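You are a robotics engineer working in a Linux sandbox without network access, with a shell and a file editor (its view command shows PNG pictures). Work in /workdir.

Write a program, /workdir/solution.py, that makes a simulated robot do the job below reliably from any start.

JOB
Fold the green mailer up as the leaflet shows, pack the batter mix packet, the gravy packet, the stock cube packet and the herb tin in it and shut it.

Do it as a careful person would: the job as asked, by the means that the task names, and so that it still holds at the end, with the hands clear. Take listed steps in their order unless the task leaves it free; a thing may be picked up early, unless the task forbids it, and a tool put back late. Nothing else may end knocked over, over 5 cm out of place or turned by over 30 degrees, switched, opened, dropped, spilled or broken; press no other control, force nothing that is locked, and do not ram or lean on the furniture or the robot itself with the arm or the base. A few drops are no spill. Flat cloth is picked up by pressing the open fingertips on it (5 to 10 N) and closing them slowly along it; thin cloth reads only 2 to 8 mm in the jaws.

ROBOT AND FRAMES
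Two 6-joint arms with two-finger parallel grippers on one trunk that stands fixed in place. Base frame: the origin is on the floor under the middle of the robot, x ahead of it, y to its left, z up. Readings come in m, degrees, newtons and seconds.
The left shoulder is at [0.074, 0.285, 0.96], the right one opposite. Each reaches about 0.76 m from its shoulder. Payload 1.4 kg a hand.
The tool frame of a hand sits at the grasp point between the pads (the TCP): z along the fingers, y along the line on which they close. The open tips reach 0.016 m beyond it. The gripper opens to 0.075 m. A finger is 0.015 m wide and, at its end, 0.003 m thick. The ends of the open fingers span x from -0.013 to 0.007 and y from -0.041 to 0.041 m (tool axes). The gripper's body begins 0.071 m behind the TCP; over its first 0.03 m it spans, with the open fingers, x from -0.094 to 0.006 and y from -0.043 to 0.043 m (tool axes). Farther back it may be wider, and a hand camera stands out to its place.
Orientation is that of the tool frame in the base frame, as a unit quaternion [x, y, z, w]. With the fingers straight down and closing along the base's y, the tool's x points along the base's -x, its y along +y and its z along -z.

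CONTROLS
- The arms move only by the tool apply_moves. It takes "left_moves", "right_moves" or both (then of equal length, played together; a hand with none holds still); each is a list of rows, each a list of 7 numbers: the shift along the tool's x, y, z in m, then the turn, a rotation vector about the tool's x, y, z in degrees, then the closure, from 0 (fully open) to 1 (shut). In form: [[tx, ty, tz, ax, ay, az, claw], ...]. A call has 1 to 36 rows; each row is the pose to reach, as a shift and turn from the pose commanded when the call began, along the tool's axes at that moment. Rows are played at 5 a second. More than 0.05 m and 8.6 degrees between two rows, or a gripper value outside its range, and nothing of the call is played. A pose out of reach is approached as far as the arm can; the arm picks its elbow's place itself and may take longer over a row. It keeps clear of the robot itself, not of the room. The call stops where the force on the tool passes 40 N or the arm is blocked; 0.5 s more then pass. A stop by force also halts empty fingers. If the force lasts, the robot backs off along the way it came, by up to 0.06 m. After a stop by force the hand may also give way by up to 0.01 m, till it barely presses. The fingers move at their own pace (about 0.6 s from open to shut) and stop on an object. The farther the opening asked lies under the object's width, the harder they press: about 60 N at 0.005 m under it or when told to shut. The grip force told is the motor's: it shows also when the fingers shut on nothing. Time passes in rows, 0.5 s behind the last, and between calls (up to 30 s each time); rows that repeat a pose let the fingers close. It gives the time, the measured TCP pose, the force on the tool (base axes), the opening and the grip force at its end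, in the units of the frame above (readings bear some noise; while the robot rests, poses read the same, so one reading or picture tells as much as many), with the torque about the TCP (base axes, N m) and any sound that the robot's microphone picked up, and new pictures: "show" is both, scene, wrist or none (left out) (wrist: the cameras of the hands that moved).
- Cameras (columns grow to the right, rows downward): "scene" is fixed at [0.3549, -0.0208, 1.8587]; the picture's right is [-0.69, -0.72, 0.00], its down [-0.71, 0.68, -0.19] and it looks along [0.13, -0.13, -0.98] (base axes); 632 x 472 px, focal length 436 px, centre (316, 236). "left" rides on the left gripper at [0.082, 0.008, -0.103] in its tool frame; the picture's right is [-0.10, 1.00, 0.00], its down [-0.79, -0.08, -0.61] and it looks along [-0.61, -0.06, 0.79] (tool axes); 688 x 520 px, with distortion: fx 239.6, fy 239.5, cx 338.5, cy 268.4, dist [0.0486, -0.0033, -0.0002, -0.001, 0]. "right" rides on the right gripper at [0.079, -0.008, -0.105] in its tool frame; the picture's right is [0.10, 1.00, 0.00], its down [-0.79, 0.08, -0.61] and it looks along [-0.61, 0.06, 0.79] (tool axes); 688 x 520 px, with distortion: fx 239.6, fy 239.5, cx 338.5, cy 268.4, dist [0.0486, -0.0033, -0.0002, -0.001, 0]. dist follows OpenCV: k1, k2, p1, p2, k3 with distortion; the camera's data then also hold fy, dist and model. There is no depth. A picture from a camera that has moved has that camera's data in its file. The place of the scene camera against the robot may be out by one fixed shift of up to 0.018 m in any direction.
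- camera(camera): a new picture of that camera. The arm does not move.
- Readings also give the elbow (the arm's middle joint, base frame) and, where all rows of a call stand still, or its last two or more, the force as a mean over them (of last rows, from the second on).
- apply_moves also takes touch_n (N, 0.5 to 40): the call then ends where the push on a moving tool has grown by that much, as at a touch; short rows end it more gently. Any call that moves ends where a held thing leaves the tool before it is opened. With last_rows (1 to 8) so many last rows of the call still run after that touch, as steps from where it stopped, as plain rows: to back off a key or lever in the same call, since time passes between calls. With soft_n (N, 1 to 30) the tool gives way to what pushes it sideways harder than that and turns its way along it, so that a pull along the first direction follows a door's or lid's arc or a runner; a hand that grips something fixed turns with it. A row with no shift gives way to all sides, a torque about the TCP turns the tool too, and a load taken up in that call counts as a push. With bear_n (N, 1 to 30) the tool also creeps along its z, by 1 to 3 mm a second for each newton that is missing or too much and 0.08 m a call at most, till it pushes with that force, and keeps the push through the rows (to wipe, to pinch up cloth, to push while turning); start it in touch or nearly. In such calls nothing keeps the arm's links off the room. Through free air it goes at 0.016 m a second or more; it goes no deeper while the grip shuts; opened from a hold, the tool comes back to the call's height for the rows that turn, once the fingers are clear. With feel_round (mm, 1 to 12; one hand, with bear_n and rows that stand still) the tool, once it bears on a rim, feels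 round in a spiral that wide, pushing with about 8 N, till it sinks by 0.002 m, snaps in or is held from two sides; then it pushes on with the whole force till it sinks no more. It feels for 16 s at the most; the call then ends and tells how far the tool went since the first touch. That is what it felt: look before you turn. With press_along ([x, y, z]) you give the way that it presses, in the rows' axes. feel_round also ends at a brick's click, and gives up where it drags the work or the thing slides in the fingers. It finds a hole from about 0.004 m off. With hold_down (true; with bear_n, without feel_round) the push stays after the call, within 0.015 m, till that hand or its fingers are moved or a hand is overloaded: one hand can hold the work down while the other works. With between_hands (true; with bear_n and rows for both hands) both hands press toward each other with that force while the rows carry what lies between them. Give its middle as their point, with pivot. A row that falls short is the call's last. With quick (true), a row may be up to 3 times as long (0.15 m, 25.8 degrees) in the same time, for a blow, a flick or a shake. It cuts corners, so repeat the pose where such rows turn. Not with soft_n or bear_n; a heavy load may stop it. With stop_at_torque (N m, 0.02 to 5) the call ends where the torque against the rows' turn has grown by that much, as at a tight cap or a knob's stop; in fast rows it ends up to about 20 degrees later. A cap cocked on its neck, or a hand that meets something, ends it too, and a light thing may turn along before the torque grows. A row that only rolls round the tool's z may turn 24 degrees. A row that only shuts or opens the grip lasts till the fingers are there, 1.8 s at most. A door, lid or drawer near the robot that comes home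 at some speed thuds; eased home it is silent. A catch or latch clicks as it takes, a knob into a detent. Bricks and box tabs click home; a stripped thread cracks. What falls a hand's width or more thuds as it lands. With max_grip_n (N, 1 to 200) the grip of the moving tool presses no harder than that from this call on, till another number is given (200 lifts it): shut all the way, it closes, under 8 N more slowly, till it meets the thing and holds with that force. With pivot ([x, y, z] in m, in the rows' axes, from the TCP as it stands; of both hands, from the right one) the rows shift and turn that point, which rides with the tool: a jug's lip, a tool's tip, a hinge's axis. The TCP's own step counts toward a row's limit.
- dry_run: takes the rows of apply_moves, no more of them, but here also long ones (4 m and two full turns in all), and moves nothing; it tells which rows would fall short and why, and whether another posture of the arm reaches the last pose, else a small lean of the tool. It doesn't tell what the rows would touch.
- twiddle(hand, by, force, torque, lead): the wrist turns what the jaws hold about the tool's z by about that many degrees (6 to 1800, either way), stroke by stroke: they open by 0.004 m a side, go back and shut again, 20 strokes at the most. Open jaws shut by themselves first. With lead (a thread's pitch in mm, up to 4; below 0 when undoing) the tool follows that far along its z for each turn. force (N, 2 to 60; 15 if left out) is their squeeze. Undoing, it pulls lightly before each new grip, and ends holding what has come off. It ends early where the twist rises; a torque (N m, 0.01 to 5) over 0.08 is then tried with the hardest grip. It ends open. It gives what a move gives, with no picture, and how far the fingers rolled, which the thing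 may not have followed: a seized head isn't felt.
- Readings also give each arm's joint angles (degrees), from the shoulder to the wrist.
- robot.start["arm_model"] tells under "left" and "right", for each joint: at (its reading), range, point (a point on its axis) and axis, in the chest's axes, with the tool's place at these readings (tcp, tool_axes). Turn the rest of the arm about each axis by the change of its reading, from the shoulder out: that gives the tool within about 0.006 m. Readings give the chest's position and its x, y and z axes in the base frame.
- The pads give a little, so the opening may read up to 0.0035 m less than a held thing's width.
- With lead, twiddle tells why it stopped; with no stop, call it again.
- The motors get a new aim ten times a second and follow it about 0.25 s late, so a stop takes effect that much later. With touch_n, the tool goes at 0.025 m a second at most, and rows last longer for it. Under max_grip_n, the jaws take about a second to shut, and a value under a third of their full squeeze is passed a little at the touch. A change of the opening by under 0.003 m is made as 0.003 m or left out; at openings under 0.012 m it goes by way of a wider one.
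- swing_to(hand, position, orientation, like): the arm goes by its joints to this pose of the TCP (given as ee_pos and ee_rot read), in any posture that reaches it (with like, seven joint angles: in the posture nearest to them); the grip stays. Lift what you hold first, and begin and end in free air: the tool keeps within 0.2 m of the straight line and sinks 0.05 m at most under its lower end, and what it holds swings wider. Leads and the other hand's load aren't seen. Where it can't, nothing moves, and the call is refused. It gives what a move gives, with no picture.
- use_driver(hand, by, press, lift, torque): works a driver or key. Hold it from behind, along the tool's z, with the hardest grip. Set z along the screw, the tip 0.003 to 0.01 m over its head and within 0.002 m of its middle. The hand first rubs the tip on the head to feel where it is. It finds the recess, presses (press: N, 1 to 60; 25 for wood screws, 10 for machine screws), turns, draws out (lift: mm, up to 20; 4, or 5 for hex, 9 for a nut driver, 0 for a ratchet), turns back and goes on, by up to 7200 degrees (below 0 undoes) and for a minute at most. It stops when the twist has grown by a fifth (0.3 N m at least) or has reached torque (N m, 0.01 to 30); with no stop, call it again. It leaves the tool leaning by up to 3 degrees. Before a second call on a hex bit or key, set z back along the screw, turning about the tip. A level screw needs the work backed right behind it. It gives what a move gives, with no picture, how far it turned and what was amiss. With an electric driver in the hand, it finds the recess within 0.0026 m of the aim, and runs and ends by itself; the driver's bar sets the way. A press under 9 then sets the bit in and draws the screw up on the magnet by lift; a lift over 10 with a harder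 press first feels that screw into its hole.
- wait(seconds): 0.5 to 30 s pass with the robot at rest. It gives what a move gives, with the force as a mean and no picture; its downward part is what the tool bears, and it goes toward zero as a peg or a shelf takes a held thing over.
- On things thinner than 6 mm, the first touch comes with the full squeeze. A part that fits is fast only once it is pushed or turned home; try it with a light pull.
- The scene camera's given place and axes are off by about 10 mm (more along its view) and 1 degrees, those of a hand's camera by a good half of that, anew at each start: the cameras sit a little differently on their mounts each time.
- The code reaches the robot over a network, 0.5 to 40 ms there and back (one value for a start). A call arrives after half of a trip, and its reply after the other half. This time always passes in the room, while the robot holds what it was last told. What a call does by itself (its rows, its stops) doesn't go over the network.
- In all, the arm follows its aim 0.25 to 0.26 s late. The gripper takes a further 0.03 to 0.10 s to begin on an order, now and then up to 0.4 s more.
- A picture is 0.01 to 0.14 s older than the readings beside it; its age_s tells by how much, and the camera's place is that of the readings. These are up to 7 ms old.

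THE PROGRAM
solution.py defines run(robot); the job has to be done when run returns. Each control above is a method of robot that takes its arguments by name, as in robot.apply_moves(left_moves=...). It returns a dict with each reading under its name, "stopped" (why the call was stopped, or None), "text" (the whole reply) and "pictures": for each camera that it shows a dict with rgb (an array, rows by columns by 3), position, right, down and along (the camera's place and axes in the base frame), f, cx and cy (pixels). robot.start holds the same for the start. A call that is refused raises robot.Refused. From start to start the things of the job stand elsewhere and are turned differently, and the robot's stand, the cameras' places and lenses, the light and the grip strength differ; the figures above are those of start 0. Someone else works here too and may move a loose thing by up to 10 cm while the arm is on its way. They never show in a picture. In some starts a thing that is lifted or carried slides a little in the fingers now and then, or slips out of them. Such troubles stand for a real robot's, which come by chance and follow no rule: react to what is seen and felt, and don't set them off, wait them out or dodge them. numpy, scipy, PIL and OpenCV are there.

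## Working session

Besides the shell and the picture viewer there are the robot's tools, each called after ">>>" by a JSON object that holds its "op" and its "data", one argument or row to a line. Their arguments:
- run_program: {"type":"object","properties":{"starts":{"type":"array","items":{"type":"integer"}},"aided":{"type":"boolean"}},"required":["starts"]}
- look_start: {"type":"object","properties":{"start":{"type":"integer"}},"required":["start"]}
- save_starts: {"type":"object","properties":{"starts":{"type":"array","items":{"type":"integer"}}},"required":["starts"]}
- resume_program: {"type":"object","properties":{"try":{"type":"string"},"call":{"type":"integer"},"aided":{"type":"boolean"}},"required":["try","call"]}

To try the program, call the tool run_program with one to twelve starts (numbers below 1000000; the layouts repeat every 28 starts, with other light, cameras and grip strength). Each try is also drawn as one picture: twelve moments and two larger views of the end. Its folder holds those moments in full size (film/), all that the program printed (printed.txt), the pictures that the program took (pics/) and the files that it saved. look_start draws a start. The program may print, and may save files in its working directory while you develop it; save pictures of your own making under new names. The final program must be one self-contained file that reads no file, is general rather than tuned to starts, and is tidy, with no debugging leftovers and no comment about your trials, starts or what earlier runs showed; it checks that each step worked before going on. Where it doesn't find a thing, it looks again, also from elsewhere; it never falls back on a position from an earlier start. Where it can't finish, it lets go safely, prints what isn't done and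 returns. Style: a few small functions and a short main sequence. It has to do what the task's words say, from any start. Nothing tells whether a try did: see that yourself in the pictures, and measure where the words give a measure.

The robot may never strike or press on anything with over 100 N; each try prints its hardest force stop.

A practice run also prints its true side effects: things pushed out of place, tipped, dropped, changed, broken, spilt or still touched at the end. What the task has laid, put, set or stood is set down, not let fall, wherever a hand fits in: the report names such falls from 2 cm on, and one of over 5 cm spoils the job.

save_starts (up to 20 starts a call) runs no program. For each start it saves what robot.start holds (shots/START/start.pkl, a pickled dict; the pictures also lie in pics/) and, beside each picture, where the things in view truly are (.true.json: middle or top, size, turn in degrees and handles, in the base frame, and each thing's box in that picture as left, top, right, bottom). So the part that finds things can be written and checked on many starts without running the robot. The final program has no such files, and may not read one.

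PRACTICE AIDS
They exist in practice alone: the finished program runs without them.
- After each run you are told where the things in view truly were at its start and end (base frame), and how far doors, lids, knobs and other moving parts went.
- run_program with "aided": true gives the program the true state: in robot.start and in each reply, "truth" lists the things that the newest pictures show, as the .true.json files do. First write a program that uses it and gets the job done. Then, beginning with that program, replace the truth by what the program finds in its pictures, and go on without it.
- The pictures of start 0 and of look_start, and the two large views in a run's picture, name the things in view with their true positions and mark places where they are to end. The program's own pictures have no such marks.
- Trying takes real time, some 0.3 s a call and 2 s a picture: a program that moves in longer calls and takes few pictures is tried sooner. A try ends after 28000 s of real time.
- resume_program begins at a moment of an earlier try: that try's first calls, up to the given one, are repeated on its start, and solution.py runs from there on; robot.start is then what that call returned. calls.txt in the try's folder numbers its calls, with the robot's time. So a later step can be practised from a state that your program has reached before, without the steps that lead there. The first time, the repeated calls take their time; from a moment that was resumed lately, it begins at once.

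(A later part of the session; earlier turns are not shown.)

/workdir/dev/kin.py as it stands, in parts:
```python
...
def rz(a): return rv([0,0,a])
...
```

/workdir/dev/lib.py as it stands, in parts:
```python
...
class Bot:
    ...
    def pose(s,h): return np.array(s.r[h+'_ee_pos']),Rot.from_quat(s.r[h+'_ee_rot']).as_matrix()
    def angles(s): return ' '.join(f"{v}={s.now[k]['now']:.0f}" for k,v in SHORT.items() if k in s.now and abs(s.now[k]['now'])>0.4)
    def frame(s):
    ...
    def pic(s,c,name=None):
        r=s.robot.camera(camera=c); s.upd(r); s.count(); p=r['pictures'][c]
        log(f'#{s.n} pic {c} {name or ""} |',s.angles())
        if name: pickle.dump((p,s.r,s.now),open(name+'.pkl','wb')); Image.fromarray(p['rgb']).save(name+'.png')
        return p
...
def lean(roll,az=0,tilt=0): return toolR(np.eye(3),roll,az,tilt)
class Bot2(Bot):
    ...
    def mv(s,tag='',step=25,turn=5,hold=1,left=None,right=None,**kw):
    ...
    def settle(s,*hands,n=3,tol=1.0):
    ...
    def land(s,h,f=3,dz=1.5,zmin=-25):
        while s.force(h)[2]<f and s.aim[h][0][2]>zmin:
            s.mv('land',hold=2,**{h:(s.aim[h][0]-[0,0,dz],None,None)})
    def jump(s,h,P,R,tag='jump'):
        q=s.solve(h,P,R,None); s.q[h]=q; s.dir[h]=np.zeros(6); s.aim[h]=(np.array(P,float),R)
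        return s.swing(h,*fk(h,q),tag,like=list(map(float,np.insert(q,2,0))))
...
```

View /workdir/view/a.png

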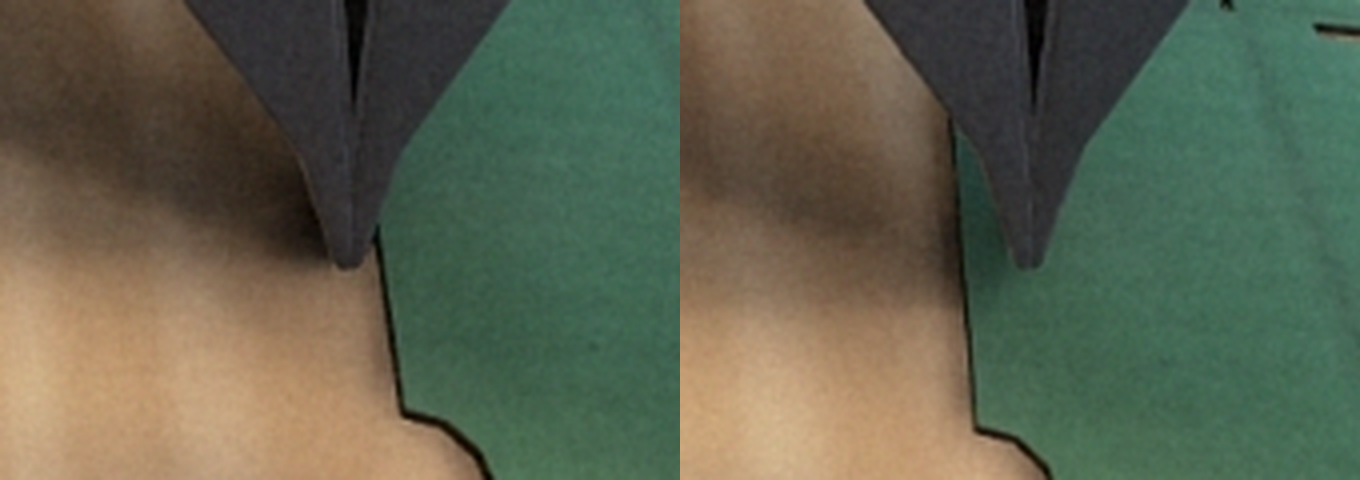

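```bash
cd /workdir; sed -i "s/{s.now\[k\]\['now'\]:.0f}/{s.now[k]['now']:g}/; s/abs(s.now\[k\]\['now'\])>0.4/abs(s.now[k]['now'])>0.15/" dev/lib.py
cat > solution.py <<'E'
import sys; sys.path.insert(0,'/workdir/dev')
from lib import *
def run(robot):
    b=Bot2(robot); b.M=rz(-101.3)
    Rr=lean(120,170,30); Rl=lean(90,0,45)
    b.jump('left',(-250,0,120),Rl)
    b.jump('right',(70,0,120),Rr)
    b.mv(left=((-252,0,30),Rl,1),right=((70,0,20),Rr,1),hold=2)
    b.mv('hold',step=5,right=((70,0,-12),Rr,1))
    b.pic('left','v')
    for k,(tilt,claw) in enumerate(((45,1),(60,0))):
        R=lean(90,0,tilt); off=np.zeros(3) if claw else R@np.array([0,-37.5,0])
        P=lambda x,z:off+(x,0,z)
        b.mv(left=(P(-255,25),R,claw),hold=3)
        b.mv(step=3,left=(P(-255,10),R,claw)); b.settle('left',n=2)
        b.land('left',f=2,zmin=off[2]-20); z=b.aim['left'][0][2]-off[2]
        b.pic('left',f'a{k}')
        for x in (-249,-243,-237,-231,-225):
            b.mv('slide',step=1.5,left=(P(x,z),R,claw))
        b.pic('left',f'b{k}')
        for j in range(1,6):
            b.mv('lift',step=0.7,left=(P(-225,z+3*j),R,claw))
        b.pic('left',f'c{k}')
        b.mv('back',step=10,left=(P(-260,z+20),R,claw))
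E
python3 dev/mock.py 21; grep '!' /tmp/mock/log.txt | head; python3 -c "
import sys; sys.path.insert(0,'dev')
from kin import *
import os; os.chdir('/tmp/mock')
from lib import *
print(lean(90,0,60))"
```

```text
short 8 left 0.0274 [-19.  83.  28.  88.  51. -38.]
short 9 left 0.0276 [-20.  86.  28.  88.  52. -39.]
ROW TOO LONG 44 left
mock done 81 calls 92 s
   IK! left [-250    0  120] 0.117 [-19.  79.  10.  92.  51. -38.]
   IK! left [-250.    0.   98.] 0.1098 [-19.  80.  15.  92.  51. -38.]
   IK! left [-251.    0.   75.] 0.0676 [-19.  79.  25.  93.  51. -38.]
   IK! left [-252.    0.   52.] 0.0418 [-19.  79.  29.  93.  51. -38.]
   IK! left [-252.    0.   30.] 0.0246 [-19.  81.  30.  93.  51. -39.]
   IK! left [-252.    0.   30.] 0.0246 [-19.  81.  30.  93.  51. -39.]
   IK! left [-252.    0.   30.] 0.0246 [-19.  81.  30.  93.  51. -39.]
   IK! left [-255.    0.   25.] 0.029 [-20.  83.  28.  93.  51. -39.]
   IK! left [-255.    0.   25.] 0.029 [-20.  83.  28.  93.  51. -39.]
   IK! left [-255.    0.   25.] 0.029 [-20.  83.  28.  93.  51. -39.]
[[-0.    -0.5    0.866]
 [-1.     0.     0.   ]
 [-0.    -0.866 -0.5  ]]
```

```bash
cd /workdir; ls; ls runs; cat dev/lib.py; cat dev/kin.py; cat dev/mock.py; cat solution.py
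```

```text
dev
pics
runs
shots
solution.py
start0
view
003_start10
004_start10
005_start10
006_start10
007_start21
008_start21
009_start21
010_start21
011_start21
012_start21
013_start21
import numpy as np, pickle, os
from PIL import Image
from kin import *
SHORT={'front wall':'F','back wall':'B','lid':'Lid','tuck flap':'Tuck','left lid wing':'LW','right lid wing':'RW',
 'left front ear':'LFe','right front ear':'RFe','left back ear':'LBe','right back ear':'RBe','left outer wall':'LO','right outer wall':'RO',
 'left wall top':'LT','right wall top':'RT','left inner wall':'LI','right inner wall':'RI'}
LOG=open('log.txt','a')
def log(*a): print(*a,file=LOG,flush=True)
class Bot:
    def __init__(s,robot,state=None):
        s.robot=robot; s.r=robot.start; s.n=0
        s.cmd={h:s.pose(h) for h in('left','right')}
        s.claw={h:1-min(1,s.r[h+'_finger_gap']/0.075) for h in('left','right')}
        s.truth={}; s.upd(robot.start)
        if state: s.cmd,s.claw=pickle.load(open(state,'rb'))
    def upd(s,r):
        if 'clock' in r: s.r=r
        s.now={t['name'].replace('green mailer ',''):t for t in r.get('truth',[])}
        s.truth.update(s.now)
    def resync(s):
        for h in s.cmd: s.cmd[h]=s.pose(h)
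    def count(s):
        s.n+=1; os.makedirs('st',exist_ok=True); pickle.dump((s.cmd,s.claw),open(f'st/{s.n}.pkl','wb'))
    def pose(s,h): return np.array(s.r[h+'_ee_pos']),Rot.from_quat(s.r[h+'_ee_rot']).as_matrix()
    def angles(s): return ' '.join(f"{v}={s.now[k]['now']:g}" for k,v in SHORT.items() if k in s.now and abs(s.now[k]['now'])>0.15)
    def frame(s):
        m=s.truth['green mailer']; return np.array([m['centre'][0],m['centre'][1],0.74]),rz(m['yaw'])
    def report(s,tag,hands):
        o,M=s.frame() if 'green mailer' in s.truth else (np.zeros(3),np.eye(3))
        t=f"#{s.n} {tag} t={s.r['clock']:.0f}"
        for h in hands:
            p,R=s.pose(h); e=M.T@(p-s.cmd[h][0])*1000
            t+=f" | {h[0]} m{np.round(M.T@(p-o)*1000).astype(int).tolist()} e{np.round(e).astype(int).tolist()} F{np.round(M.T@s.r[h+'_contact_force']).astype(int).tolist()} g{s.r[h+'_finger_gap']*1000:.0f}"
        m=s.truth.get('green mailer')
        if m: t+=f" | M{m['centre']} {m['yaw']:.0f} {m['tilt']}"
        log(t,'|',s.angles(),('STOP '+str(s.r['stopped'])) if s.r['stopped'] else '',[f'{k}:{v}' for k,v in s.r.items() if 'sound' in k or 'heard' in k] or '')
    def play(s,paths,tag='',**kw):
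        "paths: hand -> list of (p,R,claw), all equally long"
        n=len(next(iter(paths.values()))); show=kw.pop('show',None)
        for a in range(0,n,36):
            args={}
            for h,P in paths.items():
                p0,R0=s.cmd[h]
                args[h+'_moves']=[[*map(float,R0.T@(p-p0)),*map(float,Rot.from_matrix(R0.T@R).as_rotvec(degrees=True)),float(c)] for p,R,c in P[a:a+36]]
            if show and a+36>=n: args['show']=show
            r=s.robot.apply_moves(**args,**kw); s.upd(r)
            for h,P in paths.items():
                p,R,c=P[a:a+36][-1]; s.cmd[h]=(p,R); s.claw[h]=c
            if r['stopped']: s.resync()
            s.count(); s.report(tag,paths)
            if r['stopped']: break
        return r
    def go(s,tag='',step=0.03,turn=7,hold=0,left=None,right=None,**kw):
        "left/right: list of waypoints (p,R,claw), None keeps; lists equally long"
        W={h:w if isinstance(w,list) else [w] for h,w in(('left',left),('right',right)) if w is not None}
        cur={h:(*s.cmd[h],s.claw[h]) for h in W}; paths={h:[] for h in W}
        for i in range(max(len(w) for w in W.values())):
            tg={h:tuple(c if v is None else v for v,c in zip(w[min(i,len(w)-1)],cur[h])) for h,w in W.items()}
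            d={h:Rot.from_matrix(cur[h][1].T@tg[h][1]).as_rotvec(degrees=True) for h in W}
            n=int(np.ceil(max([1]+[max(np.linalg.norm(np.array(tg[h][0])-cur[h][0])/step,np.linalg.norm(d[h])/turn) for h in W])-1e-6))
            for h in W:
                for k in range(1,n+1):
                    f=k/n; paths[h].append((cur[h][0]+f*(np.array(tg[h][0])-cur[h][0]),cur[h][1]@rv(f*d[h]),cur[h][2]+f*(tg[h][2]-cur[h][2])))
                cur[h]=paths[h][-1]
        for h in W: paths[h]+=[paths[h][-1]]*hold
        return s.play(paths,tag,**kw)
    def swing(s,h,p,R,tag='swing',**kw):
        r=s.robot.swing_to(hand=h,position=list(map(float,p)),orientation=list(map(float,Rot.from_matrix(R).as_quat())),**kw); s.upd(r)
        s.cmd[h]=(np.array(p,float),R); s.count(); s.report(tag,[h]); return r
    def wait(s,t,tag='wait'):
        r=s.robot.wait(seconds=t); s.upd(r); s.count(); s.report(tag,['left','right']); return r
    def pic(s,c,name=None):
        r=s.robot.camera(camera=c); s.upd(r); s.count(); p=r['pictures'][c]
        log(f'#{s.n} pic {c} {name or ""} |',s.angles())
        if name: pickle.dump((p,s.r,s.now),open(name+'.pkl','wb')); Image.fromarray(p['rgb']).save(name+'.png')
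        return p
def toolR(M,roll,az,tilt):
    "roll: heading of the hypotenuse side (deg, mailer frame, 90=+Y); lean: tip points toward az by tilt"
    return M@rv(np.cross([0,0,-1],[np.cos(np.radians(az)),np.sin(np.radians(az)),0])*tilt)@rz(roll)@DOWN
def tip(P,R,y=0): return P-R@np.array([-0.003,y,0.016])
def clear(h,q):
    p,R,ps,ax=fk(h,q,True)
    S=[(ps[3],.045),(ps[4],.04),(ps[5],.04),(p+R@[-.044,0,-.12],.04),(p+R@[-.044,0,-.085],.06),(p+R@[.082,0,-.105],.02)]
    return min(np.linalg.norm(np.maximum(0,np.maximum(np.array([-.07,-.43,.84])-c,c-np.array([.17,.43,.89]))))-r for c,r in S)
def fric(h,q): return np.array([.35,.5+.09*abs(grav(h,q)[1]),.6,.7,.65,.6])
CAL21={'left':(np.array([0.72,-5.33,3.98,-4.49,0.81,-0.48]),np.array([0,.25,.05,.07,.94,.24])),
       'right':(np.array([-0.48,2.11,-2.56,2.8,0.49,-1.44]),np.array([0,-.04,.02,.66,-.18,.02]))}
TIP=np.array([-0.003,0,0.016])
def lean(roll,az=0,tilt=0): return toolR(np.eye(3),roll,az,tilt)
class Bot2(Bot):
    "works in the mailer frame, in mm, with the fingertip's true place"
    def __init__(s,robot,state=None,cal=CAL21):
        Bot.__init__(s,robot); s.cal=cal; s.o,s.M=s.frame()
        s.q={h:q6(s.r,h) for h in cal}; s.dir={h:np.zeros(6) for h in cal}; s.aim={h:s.tipm(h) for h in cal}; s.ff=1
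        if state:
            s.cmd,s.claw,s.q,s.dir,s.aim,s.o,s.M=pickle.load(open(state,'rb')); s.n=int(os.path.basename(state)[:-4])
    def count(s):
        s.n+=1; os.makedirs('st',exist_ok=True); pickle.dump((s.cmd,s.claw,s.q,s.dir,s.aim,s.o,s.M),open(f'st/{s.n}.pkl','wb'))
        pickle.dump({k:v for k,v in s.r.items() if k!='pictures'},open(f'st/r{s.n}.pkl','wb'))
    def resync(s):
        for h in s.cmd: s.cmd[h]=s.pose(h); s.q[h]=q6(s.r,h); s.dir[h]=np.zeros(6); s.aim[h]=s.tipm(h)
    def dq(s,h,q): return s.cal[h][0]+s.cal[h][1]*grav(h,q)
    def tipm(s,h):
        q=ik(h,*s.pose(h),q6(s.r,h))[0]; p,R=fk(h,q+s.dq(h,q)); return s.M.T@(p+R@TIP-s.o)*1000,s.M.T@R
    def solve(s,h,P,R,q):
        R=s.M@R; qt,e=ik(h,s.o+s.M@np.array(P)/1000-R@TIP,R,None if q is None else q+s.dq(h,q))
        q=qt-s.cal[h][0]; q=qt-s.dq(h,q)
        if e>1e-3 or np.any(q<LO+1) or np.any(q>HI-1): log('   IK!',h,np.round(P),round(e,4),q.round())
        c=clear(h,qt)
        if c<0.01: log('   PLATFORM!',h,np.round(P),round(c,3))
        return q
    def report(s,tag,hands):
        t=f"#{s.n} {tag}"
        for h in hands:
            P,R=s.tipm(h); e=P-s.aim[h][0]; er=Rot.from_matrix(R@s.aim[h][1].T).as_rotvec(degrees=True)
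            f=lambda v:' '.join(str(int(round(x))) for x in v)
            t+=f" | {h[0]}({f(P)}) e({f(e)}) r({f(er)}) F({f(s.M.T@s.r[h+'_contact_force'])}) g{s.r[h+'_finger_gap']*1000:.0f}"
        m=s.now.get('green mailer')
        if m:
            d=s.M.T@(np.array(m['centre'])-s.o)*1000; y=m['yaw']-np.degrees(np.arctan2(s.M[1,0],s.M[0,0]))
            t+=f" | M({d[0]:.0f} {d[1]:.0f} {d[2]:.0f} y{y:.0f} t{m['tilt']})"
        log(t,s.angles(),('STOP '+str(s.r['stopped'])) if s.r['stopped'] else '',[f'{k}:{v}' for k,v in s.r.items() if 'sound' in k or 'heard' in k] or '')
    def mv(s,tag='',step=25,turn=5,hold=1,left=None,right=None,**kw):
        W={h:w if isinstance(w,list) else [w] for h,w in(('left',left),('right',right)) if w is not None}
        cur={h:(*s.aim[h],s.claw[h]) for h in W}; paths={h:[] for h in W}
        for i in range(max(len(w) for w in W.values())):
            tg={h:tuple(c if v is None else v for v,c in zip(w[min(i,len(w)-1)],cur[h])) for h,w in W.items()}
            d={h:Rot.from_matrix(cur[h][1].T@tg[h][1]).as_rotvec(degrees=True) for h in W}
            n=int(np.ceil(max([1]+[max(np.linalg.norm(np.array(tg[h][0])-cur[h][0])/step,np.linalg.norm(d[h])/turn) for h in W])-1e-6))
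            for h in W:
                for k in range(1,n+1):
                    f=k/n; paths[h].append((cur[h][0]+f*(np.array(tg[h][0])-cur[h][0]),cur[h][1]@rv(f*d[h]),cur[h][2]+f*(tg[h][2]-cur[h][2])))
                cur[h]=paths[h][-1]
        rows={}
        for h in W:
            rows[h]=[]
            for P,R,c in paths[h]+[paths[h][-1]]*hold:
                q=s.solve(h,P,R,s.q[h]); s.dir[h]=np.clip(s.dir[h]+np.clip((q-s.q[h])/0.3,-1,1),-1,1); s.q[h]=q
                g=np.abs(grav(h,q)); fr=fric(h,q)
                rows[h].append((*fk(h,np.clip(q+s.ff*fr*s.dir[h],LO,HI)),c))
            s.aim[h]=cur[h][:2]
        return s.play(rows,tag,**kw)
    def settle(s,*hands,n=3,tol=1.0):
        for it in range(n):
            rows={}
            for h in hands:
                if np.linalg.norm(s.tipm(h)[0]-s.aim[h][0])<tol: continue
                q=ik(h,*s.pose(h),q6(s.r,h))[0]; qc=ik(h,*s.cmd[h],q)[0]; e=s.q[h]-q; fr=fric(h,q)
                new=np.where(np.sign(e)*(qc-q)>0.6*fr,qc+e,s.q[h]+0.9*fr*np.sign(e)); new=np.where(abs(e)<0.12,qc,new)
                s.dir[h]=np.where(abs(e)<0.12,s.dir[h],np.sign(e)); rows[h]=[(*fk(h,new),s.claw[h])]
            if not rows: break
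            s.play(rows,'settle')
    def force(s,h): return s.M.T@np.array(s.r.get(h+'_mean force',s.r[h+'_contact_force']))
    def land(s,h,f=3,dz=1.5,zmin=-25):
        while s.force(h)[2]<f and s.aim[h][0][2]>zmin:
            s.mv('land',hold=2,**{h:(s.aim[h][0]-[0,0,dz],None,None)})
    def jump(s,h,P,R,tag='jump'):
        q=s.solve(h,P,R,None); s.q[h]=q; s.dir[h]=np.zeros(6); s.aim[h]=(np.array(P,float),R)
        return s.swing(h,*fk(h,q),tag,like=list(map(float,np.insert(q,2,0))))
def cosd(a): return np.cos(np.radians(a))
def sind(a): return np.sin(np.radians(a))
import numpy as np
from scipy.spatial.transform import Rotation as Rot
np.set_printoptions(precision=4,suppress=True,linewidth=200)
def rv(v): return Rot.from_rotvec(np.radians(v)).as_matrix()
def rx(a): return rv([a,0,0])
def ry(a): return rv([0,a,0])
def rz(a): return rv([0,0,a])
DOWN=np.diag([-1.,1,-1])
LO=np.array([-148,-88,2,-88,2,-118.]); HI=np.array([173,118,175,88,178,118.])
Q0=np.array([0,0,90,90,90,0.])
def chain(hand):
    s=1 if hand=='left' else -1
    P=np.array([[.06,.3*s,-.0409],[.08,.3*s,0],[.08,.3*s,.264],[.325,.3*s,.324],[.3645,.3*s,.25],[.325,.3*s,.2147]])+[0,0,.96]
    A=np.array([[0,0,-s],[0,1,0],[0,1,0],[0,1,0],[s,0,0],[0,0,s]],float)
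    return P,A,np.array([.281,.3*s,.0837+.96])
def rod(a,t):
    K=np.array([[0,-a[2],a[1]],[a[2],0,-a[0]],[-a[1],a[0],0]]); return np.eye(3)+np.sin(t)*K+(1-np.cos(t))*K@K
def fk(hand,q,full=False):
    P,A,tcp=chain(hand); R=np.eye(3); t=np.zeros(3); ps=[];ax=[]
    for i in range(6):
        ps.append(R@P[i]+t); ax.append(R@A[i])
        Ri=rod(A[i],np.radians(q[i]-Q0[i])); t=t+R@(P[i]-Ri@P[i]); R=R@Ri
    p=R@tcp+t
    if full: return p,R@DOWN,np.array(ps),np.array(ax)
    return p,R@DOWN
def jac(hand,q):
    p,R,ps,ax=fk(hand,q,True)
    return np.r_[np.cross(ax,p-ps).T,ax.T]
def ik(hand,p,R,q=None):
    s=1 if hand=='left' else -1
    if q is None:
        az=np.degrees(np.arctan2(p[1]-.3*s,p[0]-.06)); q=np.array([-s*az,40,90,40,90,0.])
    q=np.array(q,float)
    for it in range(60):
        pp,RR,ps,ax=fk(hand,q,True)
        e=np.r_[p-pp,0.2*Rot.from_matrix(R@RR.T).as_rotvec()]
        if np.linalg.norm(e)<1e-5: break
        J=np.r_[np.cross(ax,pp-ps).T,0.2*ax.T]
        d=np.degrees(J.T@np.linalg.solve(J@J.T+1e-4*np.eye(6),e)); d*=min(1,20/np.abs(d).max())
        q=np.clip(q+d,LO,HI)
    return q,np.linalg.norm(e)
def q6(r,h): return np.delete(np.array(r[h+'_joint angles']),2)
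def grav(h,q):
    p,R,ps,ax=fk(h,q,True)
    ms=[(1.2,(ps[1]+ps[2])/2,2),(1.0,(ps[2]+ps[3])/2,3),(0.45,ps[4],4),(0.4,ps[5],5),(0.6,p+R@[-0.04,0,-0.11],6)]
    return np.array([sum(m*9.81*np.cross(c-ps[i],[0,0,-1])@ax[i] for m,c,l in ms if l>i) for i in range(6)])
"""offline kinematic check of solution.py: python3 dev/mock.py START"""
import sys,os,pickle,json,runpy,numpy as np
sys.path.insert(0,'/workdir/dev')
from kin import *
class Mock:
    class Refused(Exception): pass
    def __init__(s,st):
        s.start=pickle.load(open(f'/workdir/shots/{st}/start.pkl','rb'))
        s.truth=json.load(open(f'/workdir/shots/{st}/pics/000_scene.true.json'))['things']; s.start['truth']=s.truth
        s.q={h:q6(s.start,h) for h in('left','right')}; s.P={h:fk(h,s.q[h]) for h in s.q}; s.c={h:0 for h in s.q}; s.t=0; s.n=0
    def reply(s):
        r=dict(s.start); r['clock']=s.t
        for h in s.q:
            p,R=fk(h,s.q[h]); r[h+'_ee_pos']=list(p); r[h+'_ee_rot']=list(Rot.from_matrix(R).as_quat()); r[h+'_joint angles']=list(np.insert(s.q[h],2,0)); r[h+'_finger_gap']=0.075*(1-s.c[h])
        return r
    def apply_moves(s,**kw):
        s.n+=1
        for h in s.q:
            rows=kw.get(h+'_moves')
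            if rows is None: continue
            assert 1<=len(rows)<=36
            p0,R0=s.P[h]; worst=0
            for row in rows:
                p,R=p0+R0@np.array(row[:3]),R0@rv(row[3:6])
                if np.linalg.norm(p-s.P[h][0])>0.05*(3 if kw.get('quick') else 1) or Rot.from_matrix(R.T@s.P[h][1]).magnitude()>np.radians(8.6*(3 if kw.get('quick') else 1)): print('ROW TOO LONG',s.n,h)
                assert 0<=row[6]<=1
                s.q[h],e=ik(h,p,R,s.q[h]); s.P[h]=(p,R); s.c[h]=row[6]
                if e>worst: worst=e; wq=s.q[h]
            if worst>0.001: print('short',s.n,h,round(worst,4),wq.round())
        s.t+=0.5+0.2*len(rows or kw.get('left_moves')); return s.reply()
    def swing_to(s,hand,position,orientation,like=None):
        s.n+=1; s.P[hand]=(np.array(position),Rot.from_quat(orientation).as_matrix()); s.q[hand],e=ik(hand,*s.P[hand],None if like is None else np.delete(like,2))
        if e>0.001: print('swing short',s.n,hand,round(e,4),s.q[hand].round())
        return s.reply()
    def wait(s,seconds): s.n+=1; return s.reply()
    def camera(s,camera): s.n+=1; return {'pictures':{camera:s.start['pictures'][camera]},'truth':s.truth}
os.makedirs('/tmp/mock',exist_ok=True); os.chdir('/tmp/mock')
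if os.path.exists('log.txt'): os.remove('log.txt')
m=Mock(int(sys.argv[1])); runpy.run_path('/workdir/solution.py')['run'](m); print('mock done',m.n,'calls',round(m.t),'s')
import sys; sys.path.insert(0,'/workdir/dev')
from lib import *
def run(robot):
    b=Bot2(robot); b.M=rz(-101.3)
    Rr=lean(120,170,30); Rl=lean(90,0,45)
    b.jump('left',(-250,0,120),Rl)
    b.jump('right',(70,0,120),Rr)
    b.mv(left=((-252,0,30),Rl,1),right=((70,0,20),Rr,1),hold=2)
    b.mv('hold',step=5,right=((70,0,-12),Rr,1))
    b.pic('left','v')
    for k,(tilt,claw) in enumerate(((45,1),(60,0))):
        R=lean(90,0,tilt); off=np.zeros(3) if claw else R@np.array([0,-37.5,0])
        P=lambda x,z:off+(x,0,z)
        b.mv(left=(P(-255,25),R,claw),hold=3)
        b.mv(step=3,left=(P(-255,10),R,claw)); b.settle('left',n=2)
        b.land('left',f=2,zmin=off[2]-20); z=b.aim['left'][0][2]-off[2]
        b.pic('left',f'a{k}')
        for x in (-249,-243,-237,-231,-225):
            b.mv('slide',step=1.5,left=(P(x,z),R,claw))
        b.pic('left',f'b{k}')
        for j in range(1,6):
            b.mv('lift',step=0.7,left=(P(-225,z+3*j),R,claw))
        b.pic('left',f'c{k}')
        b.mv('back',step=10,left=(P(-260,z+20),R,claw))
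```

```bash
cd /workdir; cat dev/cam.py dev/fit0.py dev/errfit.py dev/mont.py; ls start0 start0/pics; ls view | head -80
```

```text
import numpy as np, cv2
def cam_pose(p): return np.array(p['position'],float),np.array([p['right'],p['down'],p['along']],float).T
def intr(p):
    return np.array([[p['f'],0,p['cx']],[0,p.get('fy',p['f']),p['cy']],[0,0,1.]]),np.array(p.get('dist',np.zeros(5)),float)
def proj(p,X,pose=None):
    c,R=pose or cam_pose(p); Y=(np.asarray(X,float)-c)@R; z=np.maximum(Y[...,2],1e-3); x,y=Y[...,0]/z,Y[...,1]/z
    K,d=intr(p); r2=np.minimum(x*x+y*y,6); k=1+d[0]*r2+d[1]*r2**2
    xd=x*k+2*d[2]*x*y+d[3]*(r2+2*x*x); yd=y*k+d[2]*(r2+2*y*y)+2*d[3]*x*y
    return np.stack([K[0,0]*xd+K[0,2],K[1,1]*yd+K[1,2]],-1)
def rectify(p,o,M,pose=None,x=(-.27,.27),y=(-.16,.35),res=0.0005,z=0.003):
    X,Y=np.meshgrid(np.arange(x[0],x[1],res),np.arange(y[1],y[0],-res))
    uv=proj(p,o+np.stack([X,Y,np.full_like(X,z)],-1)@M.T,pose).astype(np.float32)
    return cv2.remap(p['rgb'],uv[...,0],uv[...,1],cv2.INTER_CUBIC)
def ray(p,uv,pose=None):
    c,R=pose or cam_pose(p); K,d=intr(p)
    n=cv2.undistortPoints(np.array(uv,float).reshape(-1,1,2),K,d).reshape(-1,2); v=np.c_[n,np.ones(len(n))]@R.T
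    return c,v/np.linalg.norm(v,axis=1,keepdims=True)
def onplane(p,uv,z,pose=None):
    c,v=ray(p,uv,pose); return c+v*((z-c[2])/v[:,2:])
import numpy as np, cv2, pickle
from scipy.optimize import least_squares
from scipy.ndimage import map_coordinates
from cam import *; from kin import *
HALF=[(0,-120.5),(5,-122),(9,-125.5),(10.5,-131),(105,-131),(105,-128.5),(141,-126),(166,-112),(166,-72),(105,-69),(105,-66.5),(176,-66.5),(176,-63),(243,-60),(243,60),(176,63),(176,66.5),(105,66.5),(105,69),(166,72),(166,112),(141,126),(105,128.5),(105,131),(96.5,131),(96.5,133),(112,139),(125,149),(140,167),(153,188),(153,232),(96.5,254),(96.5,261),(92,261),(92,299),(89,309),(82,316),(72,319),(0,319)]
def samples(half=None,step=5):
    H=np.array(half or HALF,float); P=np.r_[H,H[::-1]*[-1,1]]; pts=[];nrm=[]
    for a,b in zip(P[:-1],P[1:]):
        L=np.linalg.norm(b-a)
        if L<8: continue
        n=int(L//step); t=(b-a)/L
        for k in range(n):
            m=a+(b-a)*(k+.5)/n
            if 63.5<abs(m[1])<73 and 100<abs(m[0])<166 and abs(t[0])>.9: continue
            if abs(m[0])>240 and 22<abs(m[1])<50: continue
            pts.append(m); nrm.append([t[1],-t[0]])
    return np.c_[np.array(pts)/1000,np.full(len(pts),0.003)],np.c_[np.array(nrm),np.zeros(len(pts))]
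def greenness(rgb):
    f=cv2.GaussianBlur(rgb.astype(np.float32),(0,0),0.7); return (f[...,1]-f[...,0])/(f[...,1]+f[...,0]+20)
def match(p,g,pose,X,N,rad):
    u=proj(p,X,pose); T=np.cross([0,0,1],N); t=proj(p,X+T*0.001,pose)-u; sc=np.linalg.norm(t,axis=1); t/=sc[:,None]+1e-9
    n=np.c_[t[:,1],-t[:,0]]; n*=np.sign(np.sum(n*(proj(p,X+N*0.001,pose)-u),1))[:,None]
    H,W=g.shape; ok=((X-pose[0])@pose[1][:,2]>0.03)&(u[:,0]>4)&(u[:,0]<W-5)&(u[:,1]>4)&(u[:,1]<H-5)
    s=np.arange(-rad-8,rad+8.01,0.5); S=u[:,None]+s[None,:,None]*n[:,None]
    v=map_coordinates(g,[S[...,1],S[...,0]],order=1,mode='nearest')
    k=16; i=np.arange(k,len(s)-k)
    d=v[:,i-2]-v[:,i+2]
    good=(v[:,i-5]>0.08)&(np.minimum(v[:,i+8],v[:,i+15])<-0.03)
    d=np.where(good,d,0)*(1-0.3*np.abs(s[i])/rad); j=d.argmax(1); r=np.arange(len(j)); ok&=d[r,j]>0.04
    jj=j+k; w=np.stack([np.maximum(v[r,jj+m-1]-v[r,jj+m+1],0) for m in range(-3,4)],1)**2; off=s[jj]+0.5*(w@np.arange(-3,4))/(w.sum(1)+1e-9)
    return ok,u+off[:,None]*n,n
def fitpose(p,pose,X,N,rads=(30,20,12,6,4,3)):
    g=greenness(p['rgb']); c,R=pose
    for rad in rads:
        ok,m,n=match(p,g,(c,R),X,N,rad)
        if ok.sum()<15: return None,0,0
        f=lambda x:np.r_[np.sum((proj(p,X[ok],(c+x[:3],rv(x[3:])@R))-m[ok])*n[ok],1),x[:3]/0.02,x[3:]/4]
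        s=least_squares(f,np.zeros(6),loss='soft_l1' if rad>10 else 'cauchy',f_scale=max(0.5,rad/6),x_scale=[.001]*3+[.3]*3); c,R=c+s.x[:3],rv(s.x[3:])@R
    e=s.fun[:-6]; return (c,R),int((abs(e)<1.5).sum()),np.median(abs(e))
if __name__=='__main__':
    from PIL import Image
    o=np.array([0.4135,0.092,0.74]); M=rz(-101.5); X,N=samples(); out={}; acc=[];ws=[]
    for h in('left','right'):
        for k in range(22):
            p,r,t=pickle.load(open(f'/workdir/runs/008_start21/c_{h}_{k}.pkl','rb'))
            c,R=cam_pose(p); p0=(M.T@(c-o),M.T@R); pose,n,e=fitpose(p,p0,X,N)
            if pose is None: print(h,k,'fail'); continue
            print(h,k,n,round(e,2),((pose[0]-p0[0])*1000).round(1),Rot.from_matrix(pose[1]@p0[1].T).as_rotvec(degrees=True).round(1))
            out[h,k]=(pose,n,e)
    pickle.dump(out,open('/workdir/dev/poses.pkl','wb'))
from fit0 import *
poses=pickle.load(open('poses.pkl','rb'))
o=np.array([0.4135,0.092,0.74]); M=rz(-101.5)
def grav(h,q):
    p,R,ps,ax=fk(h,q,True)
    ms=[(1.2,(ps[1]+ps[2])/2,2),(1.0,(ps[2]+ps[3])/2,3),(0.45,ps[4],4),(0.4,ps[5],5),(0.6,p+R@[-0.04,0,-0.11],6)]
    return np.array([sum(m*9.81*np.cross(c-ps[i],[0,0,-1])@ax[i] for m,c,l in ms if l>i) for i in range(6)])
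for h in('left','right'):
    D=[];prev=None
    for k in range(22):
        p,r,t=pickle.load(open(f'/workdir/runs/008_start21/c_{h}_{k}.pkl','rb'))
        q=q6(r,h); P=np.array(r[h+'_ee_pos']); R=Rot.from_quat(r[h+'_ee_rot']).as_matrix(); q,_=ik(h,P,R,q); c,Rc=cam_pose(p)
        pose=poses[h,k][0]
        D.append((q,R.T@(c-P),R.T@Rc,o+M@pose[0],M@pose[1],np.sign(q-prev) if prev is not None else np.zeros(6),grav(h,q))); prev=q
    print('mount',np.mean([d[1] for d in D],0),np.std([d[1] for d in D],0))
    for use in ([],['g'],['d'],['s'],['g','s'],['g','d','s']):
        def f(x,pr=True):
            E=[]
            for q,cm,Rm,c,Rc,dr,g in D:
                dq=x[:6]+('g' in use)*x[12:18]*g+('d' in use)*x[18:24]*dr+('s' in use)*x[24:30]*np.tanh(g/0.05)
                P,R=fk(h,q+dq); cc=P+R@(cm+x[6:9]/1000); RR=R@rv(x[9:12])@Rm
                tipv=Rm.T@(np.array([0,0,.016])-cm)
                E.append(np.r_[((cc+RR@tipv)-(c+Rc@tipv))*1000,Rot.from_matrix(RR@Rc.T).as_rotvec(degrees=True)*3])
            E=np.array(E)
            return np.r_[E.ravel(),x[:6]/3,x[6:9]/4,x[9:12]/1,x[12:]/1] if pr else E
        s=least_squares(f,np.zeros(30)); E=f(s.x,False)
        print(h,use,'rms',np.sqrt((E**2).mean(0)).round(2),'\n   off',s.x[:6].round(2),'cam',s.x[6:12].round(1),'g',s.x[12:18].round(2),'d',s.x[18:24].round(2),'s',s.x[24:].round(2))
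    print(np.array([d[6] for d in D]).round(1)[:6])
import sys
from PIL import Image
out,cols,sc=sys.argv[1],int(sys.argv[2]),float(sys.argv[3]); ims=[]
for f in sys.argv[4:]:
    crop=None; rot=False
    if f.endswith('^'): rot=True; f=f[:-1]
    if '@' in f: f,c=f.split('@'); crop=tuple(map(int,c.split(',')))
    im=Image.open(f).convert('RGB')
    if crop: im=im.crop(crop)
    if rot: im=im.rotate(180)
    ims.append(im.resize((int(im.width*sc),int(im.height*sc)),Image.LANCZOS))
w,h=max(i.width for i in ims),max(i.height for i in ims)
W=Image.new('RGB',(w*cols,h*((len(ims)+cols-1)//cols)))
for k,i in enumerate(ims): W.paste(i,(w*(k%cols),h*(k//cols)))
W.save('/workdir/view/'+out+'.png')
start0:
pics

start0/pics:
000_left.json
000_left.png
000_right.json
000_right.png
000_scene.json
000_scene.png
a.png
all0.png
all12.png
all24.png
b.png
leaf.png
```

View /workdir/start0/pics/000_scene.png

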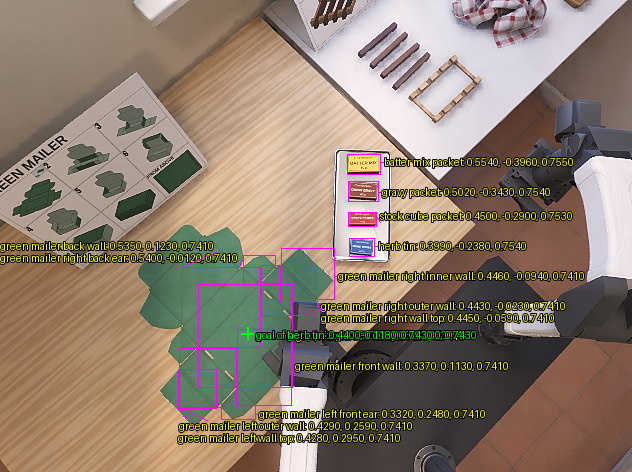

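View /workdir/start0/pics/all0.png

```text
The path /workdir/start0/pics/all0.png does not exist. Please provide a valid path.
```

```bash
cd /workdir; cat runs/013_start21/log.txt | cut -c1-200 | head -70; ls runs/013_start21; python3 - <<'E'
import json
for s in range(28):
    t=json.load(open(f'/workdir/shots/{s}/pics/000_scene.true.json'))['things']
    m=[x for x in t if x['name']=='green mailer']
    print(s,[ (x['centre'],x['yaw']) for x in m], [(x['name'][:5],x['centre'][:2]) for x in t if 'tray' in x['name'] or 'leaflet' in x['name']])
E
```

```text
#1 jump | l(-49 -160 118) e(1 -10 -2) r(-3 1 -3) F(1 0 2) g75 | M(0 0 1 y0 t0)   
#2 jump | r(88 -17 109) e(18 -17 -11) r(-2 -5 2) F(0 -1 -1) g75 | M(0 0 1 y0 t0)   
#3  | l(-49 -140 16) e(1 -4 -4) r(-1 0 0) F(0 0 0) g0 | r(70 0 20) e(0 0 0) r(0 -1 1) F(0 0 1) g0 | M(0 0 1 y0 t0)   
#4 hold | r(65 0 6) e(-5 0 18) r(0 1 1) F(3 -1 9) g0 | M(-3 1 1 y-1 t0)   
#5  | l(-50 -138 8) e(0 -2 -1) r(-1 0 0) F(1 1 1) g0 | M(-4 1 1 y-1 t0)   
#6 settle | l(-51 -138 8) e(-1 -2 -1) r(0 0 0) F(0 1 -1) g0 | M(-4 1 1 y-1 t0)   
#7 settle | l(-50 -138 8) e(0 -2 -1) r(0 0 0) F(0 0 0) g0 | M(-4 1 1 y-1 t0)   
#8 settle | l(-50 -136 10) e(0 0 1) r(0 0 0) F(0 0 -2) g0 | M(-4 1 1 y-1 t0)   
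#9 land | l(-50 -136 9) e(0 0 2) r(0 0 0) F(0 -1 1) g0 | M(-4 1 1 y-1 t0)   
#10 land | l(-50 -137 5) e(0 -1 -1) r(0 0 0) F(-1 -1 2) g0 | M(-4 1 1 y-1 t0)   
#11 land | l(-50 -135 4) e(0 1 0) r(0 0 0) F(0 0 2) g0 | M(-4 1 1 y-1 t0)   
#12 land | l(-50 -135 4) e(0 1 1) r(0 0 0) F(-1 -1 4) g0 | M(-4 1 1 y-1 t0)   
#13 pic left a | 
#14 preload | l(-51 -134 4) e(-1 -16 1) r(-3 0 0) F(-2 -7 16) g0 | M(-4 1 1 y-1 t0)   
#15 lift | l(-51 -133 4) e(-1 -15 -1) r(-3 0 -1) F(0 -5 4) g0 | M(-4 1 1 y-1 t0)   
#16 lift | l(-51 -133 4) e(-1 -15 -3) r(-3 0 -1) F(0 -3 3) g0 | M(-4 1 1 y-1 t0)   
#17 lift | l(-51 -128 7) e(-1 -10 -2) r(-2 0 -1) F(-1 0 -2) g0 | M(-5 2 1 y-1 t0)   
#18 lift | l(-51 -125 9) e(-1 -7 -2) r(-1 0 -1) F(0 1 -2) g0 | M(-5 2 1 y-1 t0)   
#19 lift | l(-50 -123 11) e(0 -5 -2) r(-1 0 -1) F(0 0 -2) g0 | M(-5 2 1 y-1 t0)   
#20 lift | l(-50 -121 13) e(0 -3 -2) r(0 0 -1) F(1 -1 -2) g0 | M(-5 2 1 y-1 t0)   
#21 lift | l(-50 -121 16) e(0 -3 -1) r(0 0 -1) F(0 0 -1) g0 | M(-5 2 1 y-1 t0)   
#22 pic left b | 
#23 a20 | l(-49 -116 18) e(1 -1 1) r(0 0 -1) F(0 0 1) g0 | M(-5 2 1 y-1 t0)   
#24 a30 | l(-49 -115 25) e(1 -4 -1) r(-1 0 -1) F(0 0 -1) g0 | M(-5 2 1 y-1 t0)   
#25 a45 | l(-49 -105 34) e(1 -2 -3) r(-1 0 0) F(0 0 0) g0 | M(-5 2 1 y-1 t0)   
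#26 a60 | l(-48 -96 42) e(2 -4 -3) r(0 0 0) F(1 -1 -1) g0 | M(-6 3 1 y-1 t0)   
#27 a75 | l(-49 -83 48) e(1 -3 -2) r(0 0 0) F(0 -2 0) g0 | M(-6 3 1 y-1 t0)   
#28 a90 | l(-50 -69 50) e(0 -3 -2) r(-1 0 0) F(-1 -2 -1) g0 | M(-6 3 1 y-1 t0)   
#29 back | l(-50 -128 60) e(0 2 0) r(0 0 0) F(0 2 1) g0 | M(-6 3 1 y-1 t0)   
#30 wait | l(-50 -128 60) e(0 2 0) r(0 0 0) F(0 1 -1) g0 | r(63 0 6) e(-7 0 18) r(0 2 1) F(3 -1 8) g0 | M(-6 3 1 y-1 t0)   
#31 wait | l(-50 -128 60) e(0 2 0) r(0 0 0) F(0 1 0) g0 | r(63 0 6) e(-7 0 18) r(0 2 1) F(3 -1 8) g0 | M(-6 3 1 y-1 t0)   
#32 wait | l(-50 -128 60) e(0 2 0) r(0 0 0) F(0 1 -1) g0 | r(63 1 5) e(-7 1 17) r(0 2 1) F(3 0 8) g0 | M(-6 3 1 y-1 t0)   
#33 pic scene s2 | 
a.pkl
a.png
b.pkl
b.png
calls.txt
film
film.png
log.txt
pics
printed.txt
s2.pkl
s2.png
solution.py
st
0 [([0.436, 0.118, 0.741], -87.0)] []
1 [([0.416, 0.127, 0.741], -109.0)] []
2 [([0.401, 0.178, 0.741], -127.0)] []
3 [([0.414, 0.246, 0.741], -85.0)] []
4 [([0.298, 0.075, 0.741], -42.0)] []
5 [([0.449, 0.132, 0.741], -125.0)] [('small', [0.453, -0.263])]
6 [([0.395, 0.168, 0.741], -118.0)] [('small', [0.363, -0.265])]
7 [([0.451, 0.272, 0.741], -142.0)] []
8 [([0.302, 0.13, 0.741], -79.0)] []
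9 [([0.304, 0.133, 0.741], -74.0)] [('small', [0.327, -0.219])]
10 [([0.368, 0.188, 0.741], -89.0)] []
11 [([0.302, 0.125, 0.741], -92.0)] []
12 [([0.46, 0.295, 0.741], -121.0)] []
13 [([0.454, 0.107, 0.741], -37.0)] []
14 [([0.293, 0.234, 0.741], -116.0)] []
15 [([0.352, 0.235, 0.741], -93.0)] [('small', [0.339, -0.238])]
16 [([0.331, 0.18, 0.741], -143.0)] []
17 [([0.301, 0.131, 0.741], -76.0)] []
18 [([0.372, 0.208, 0.741], -85.0)] []
19 [([0.291, 0.134, 0.741], -63.0)] [('small', [0.371, -0.243])]
20 [([0.34, 0.195, 0.741], -93.0)] [('small', [0.236, -0.229])]
21 [([0.414, 0.092, 0.741], -101.0)] [('small', [0.469, -0.331])]
22 [([0.424, 0.2, 0.741], -27.0)] []
23 [([0.483, 0.165, 0.741], -150.0)] []
24 [([0.407, 0.207, 0.741], -109.0)] []
25 [([0.461, 0.276, 0.741], -84.0)] []
26 [([0.388, 0.104, 0.741], -56.0)] [('small', [0.441, -0.314])]
27 [([0.372, 0.143, 0.741], -79.0)] [('small', [0.287, -0.286])]
```

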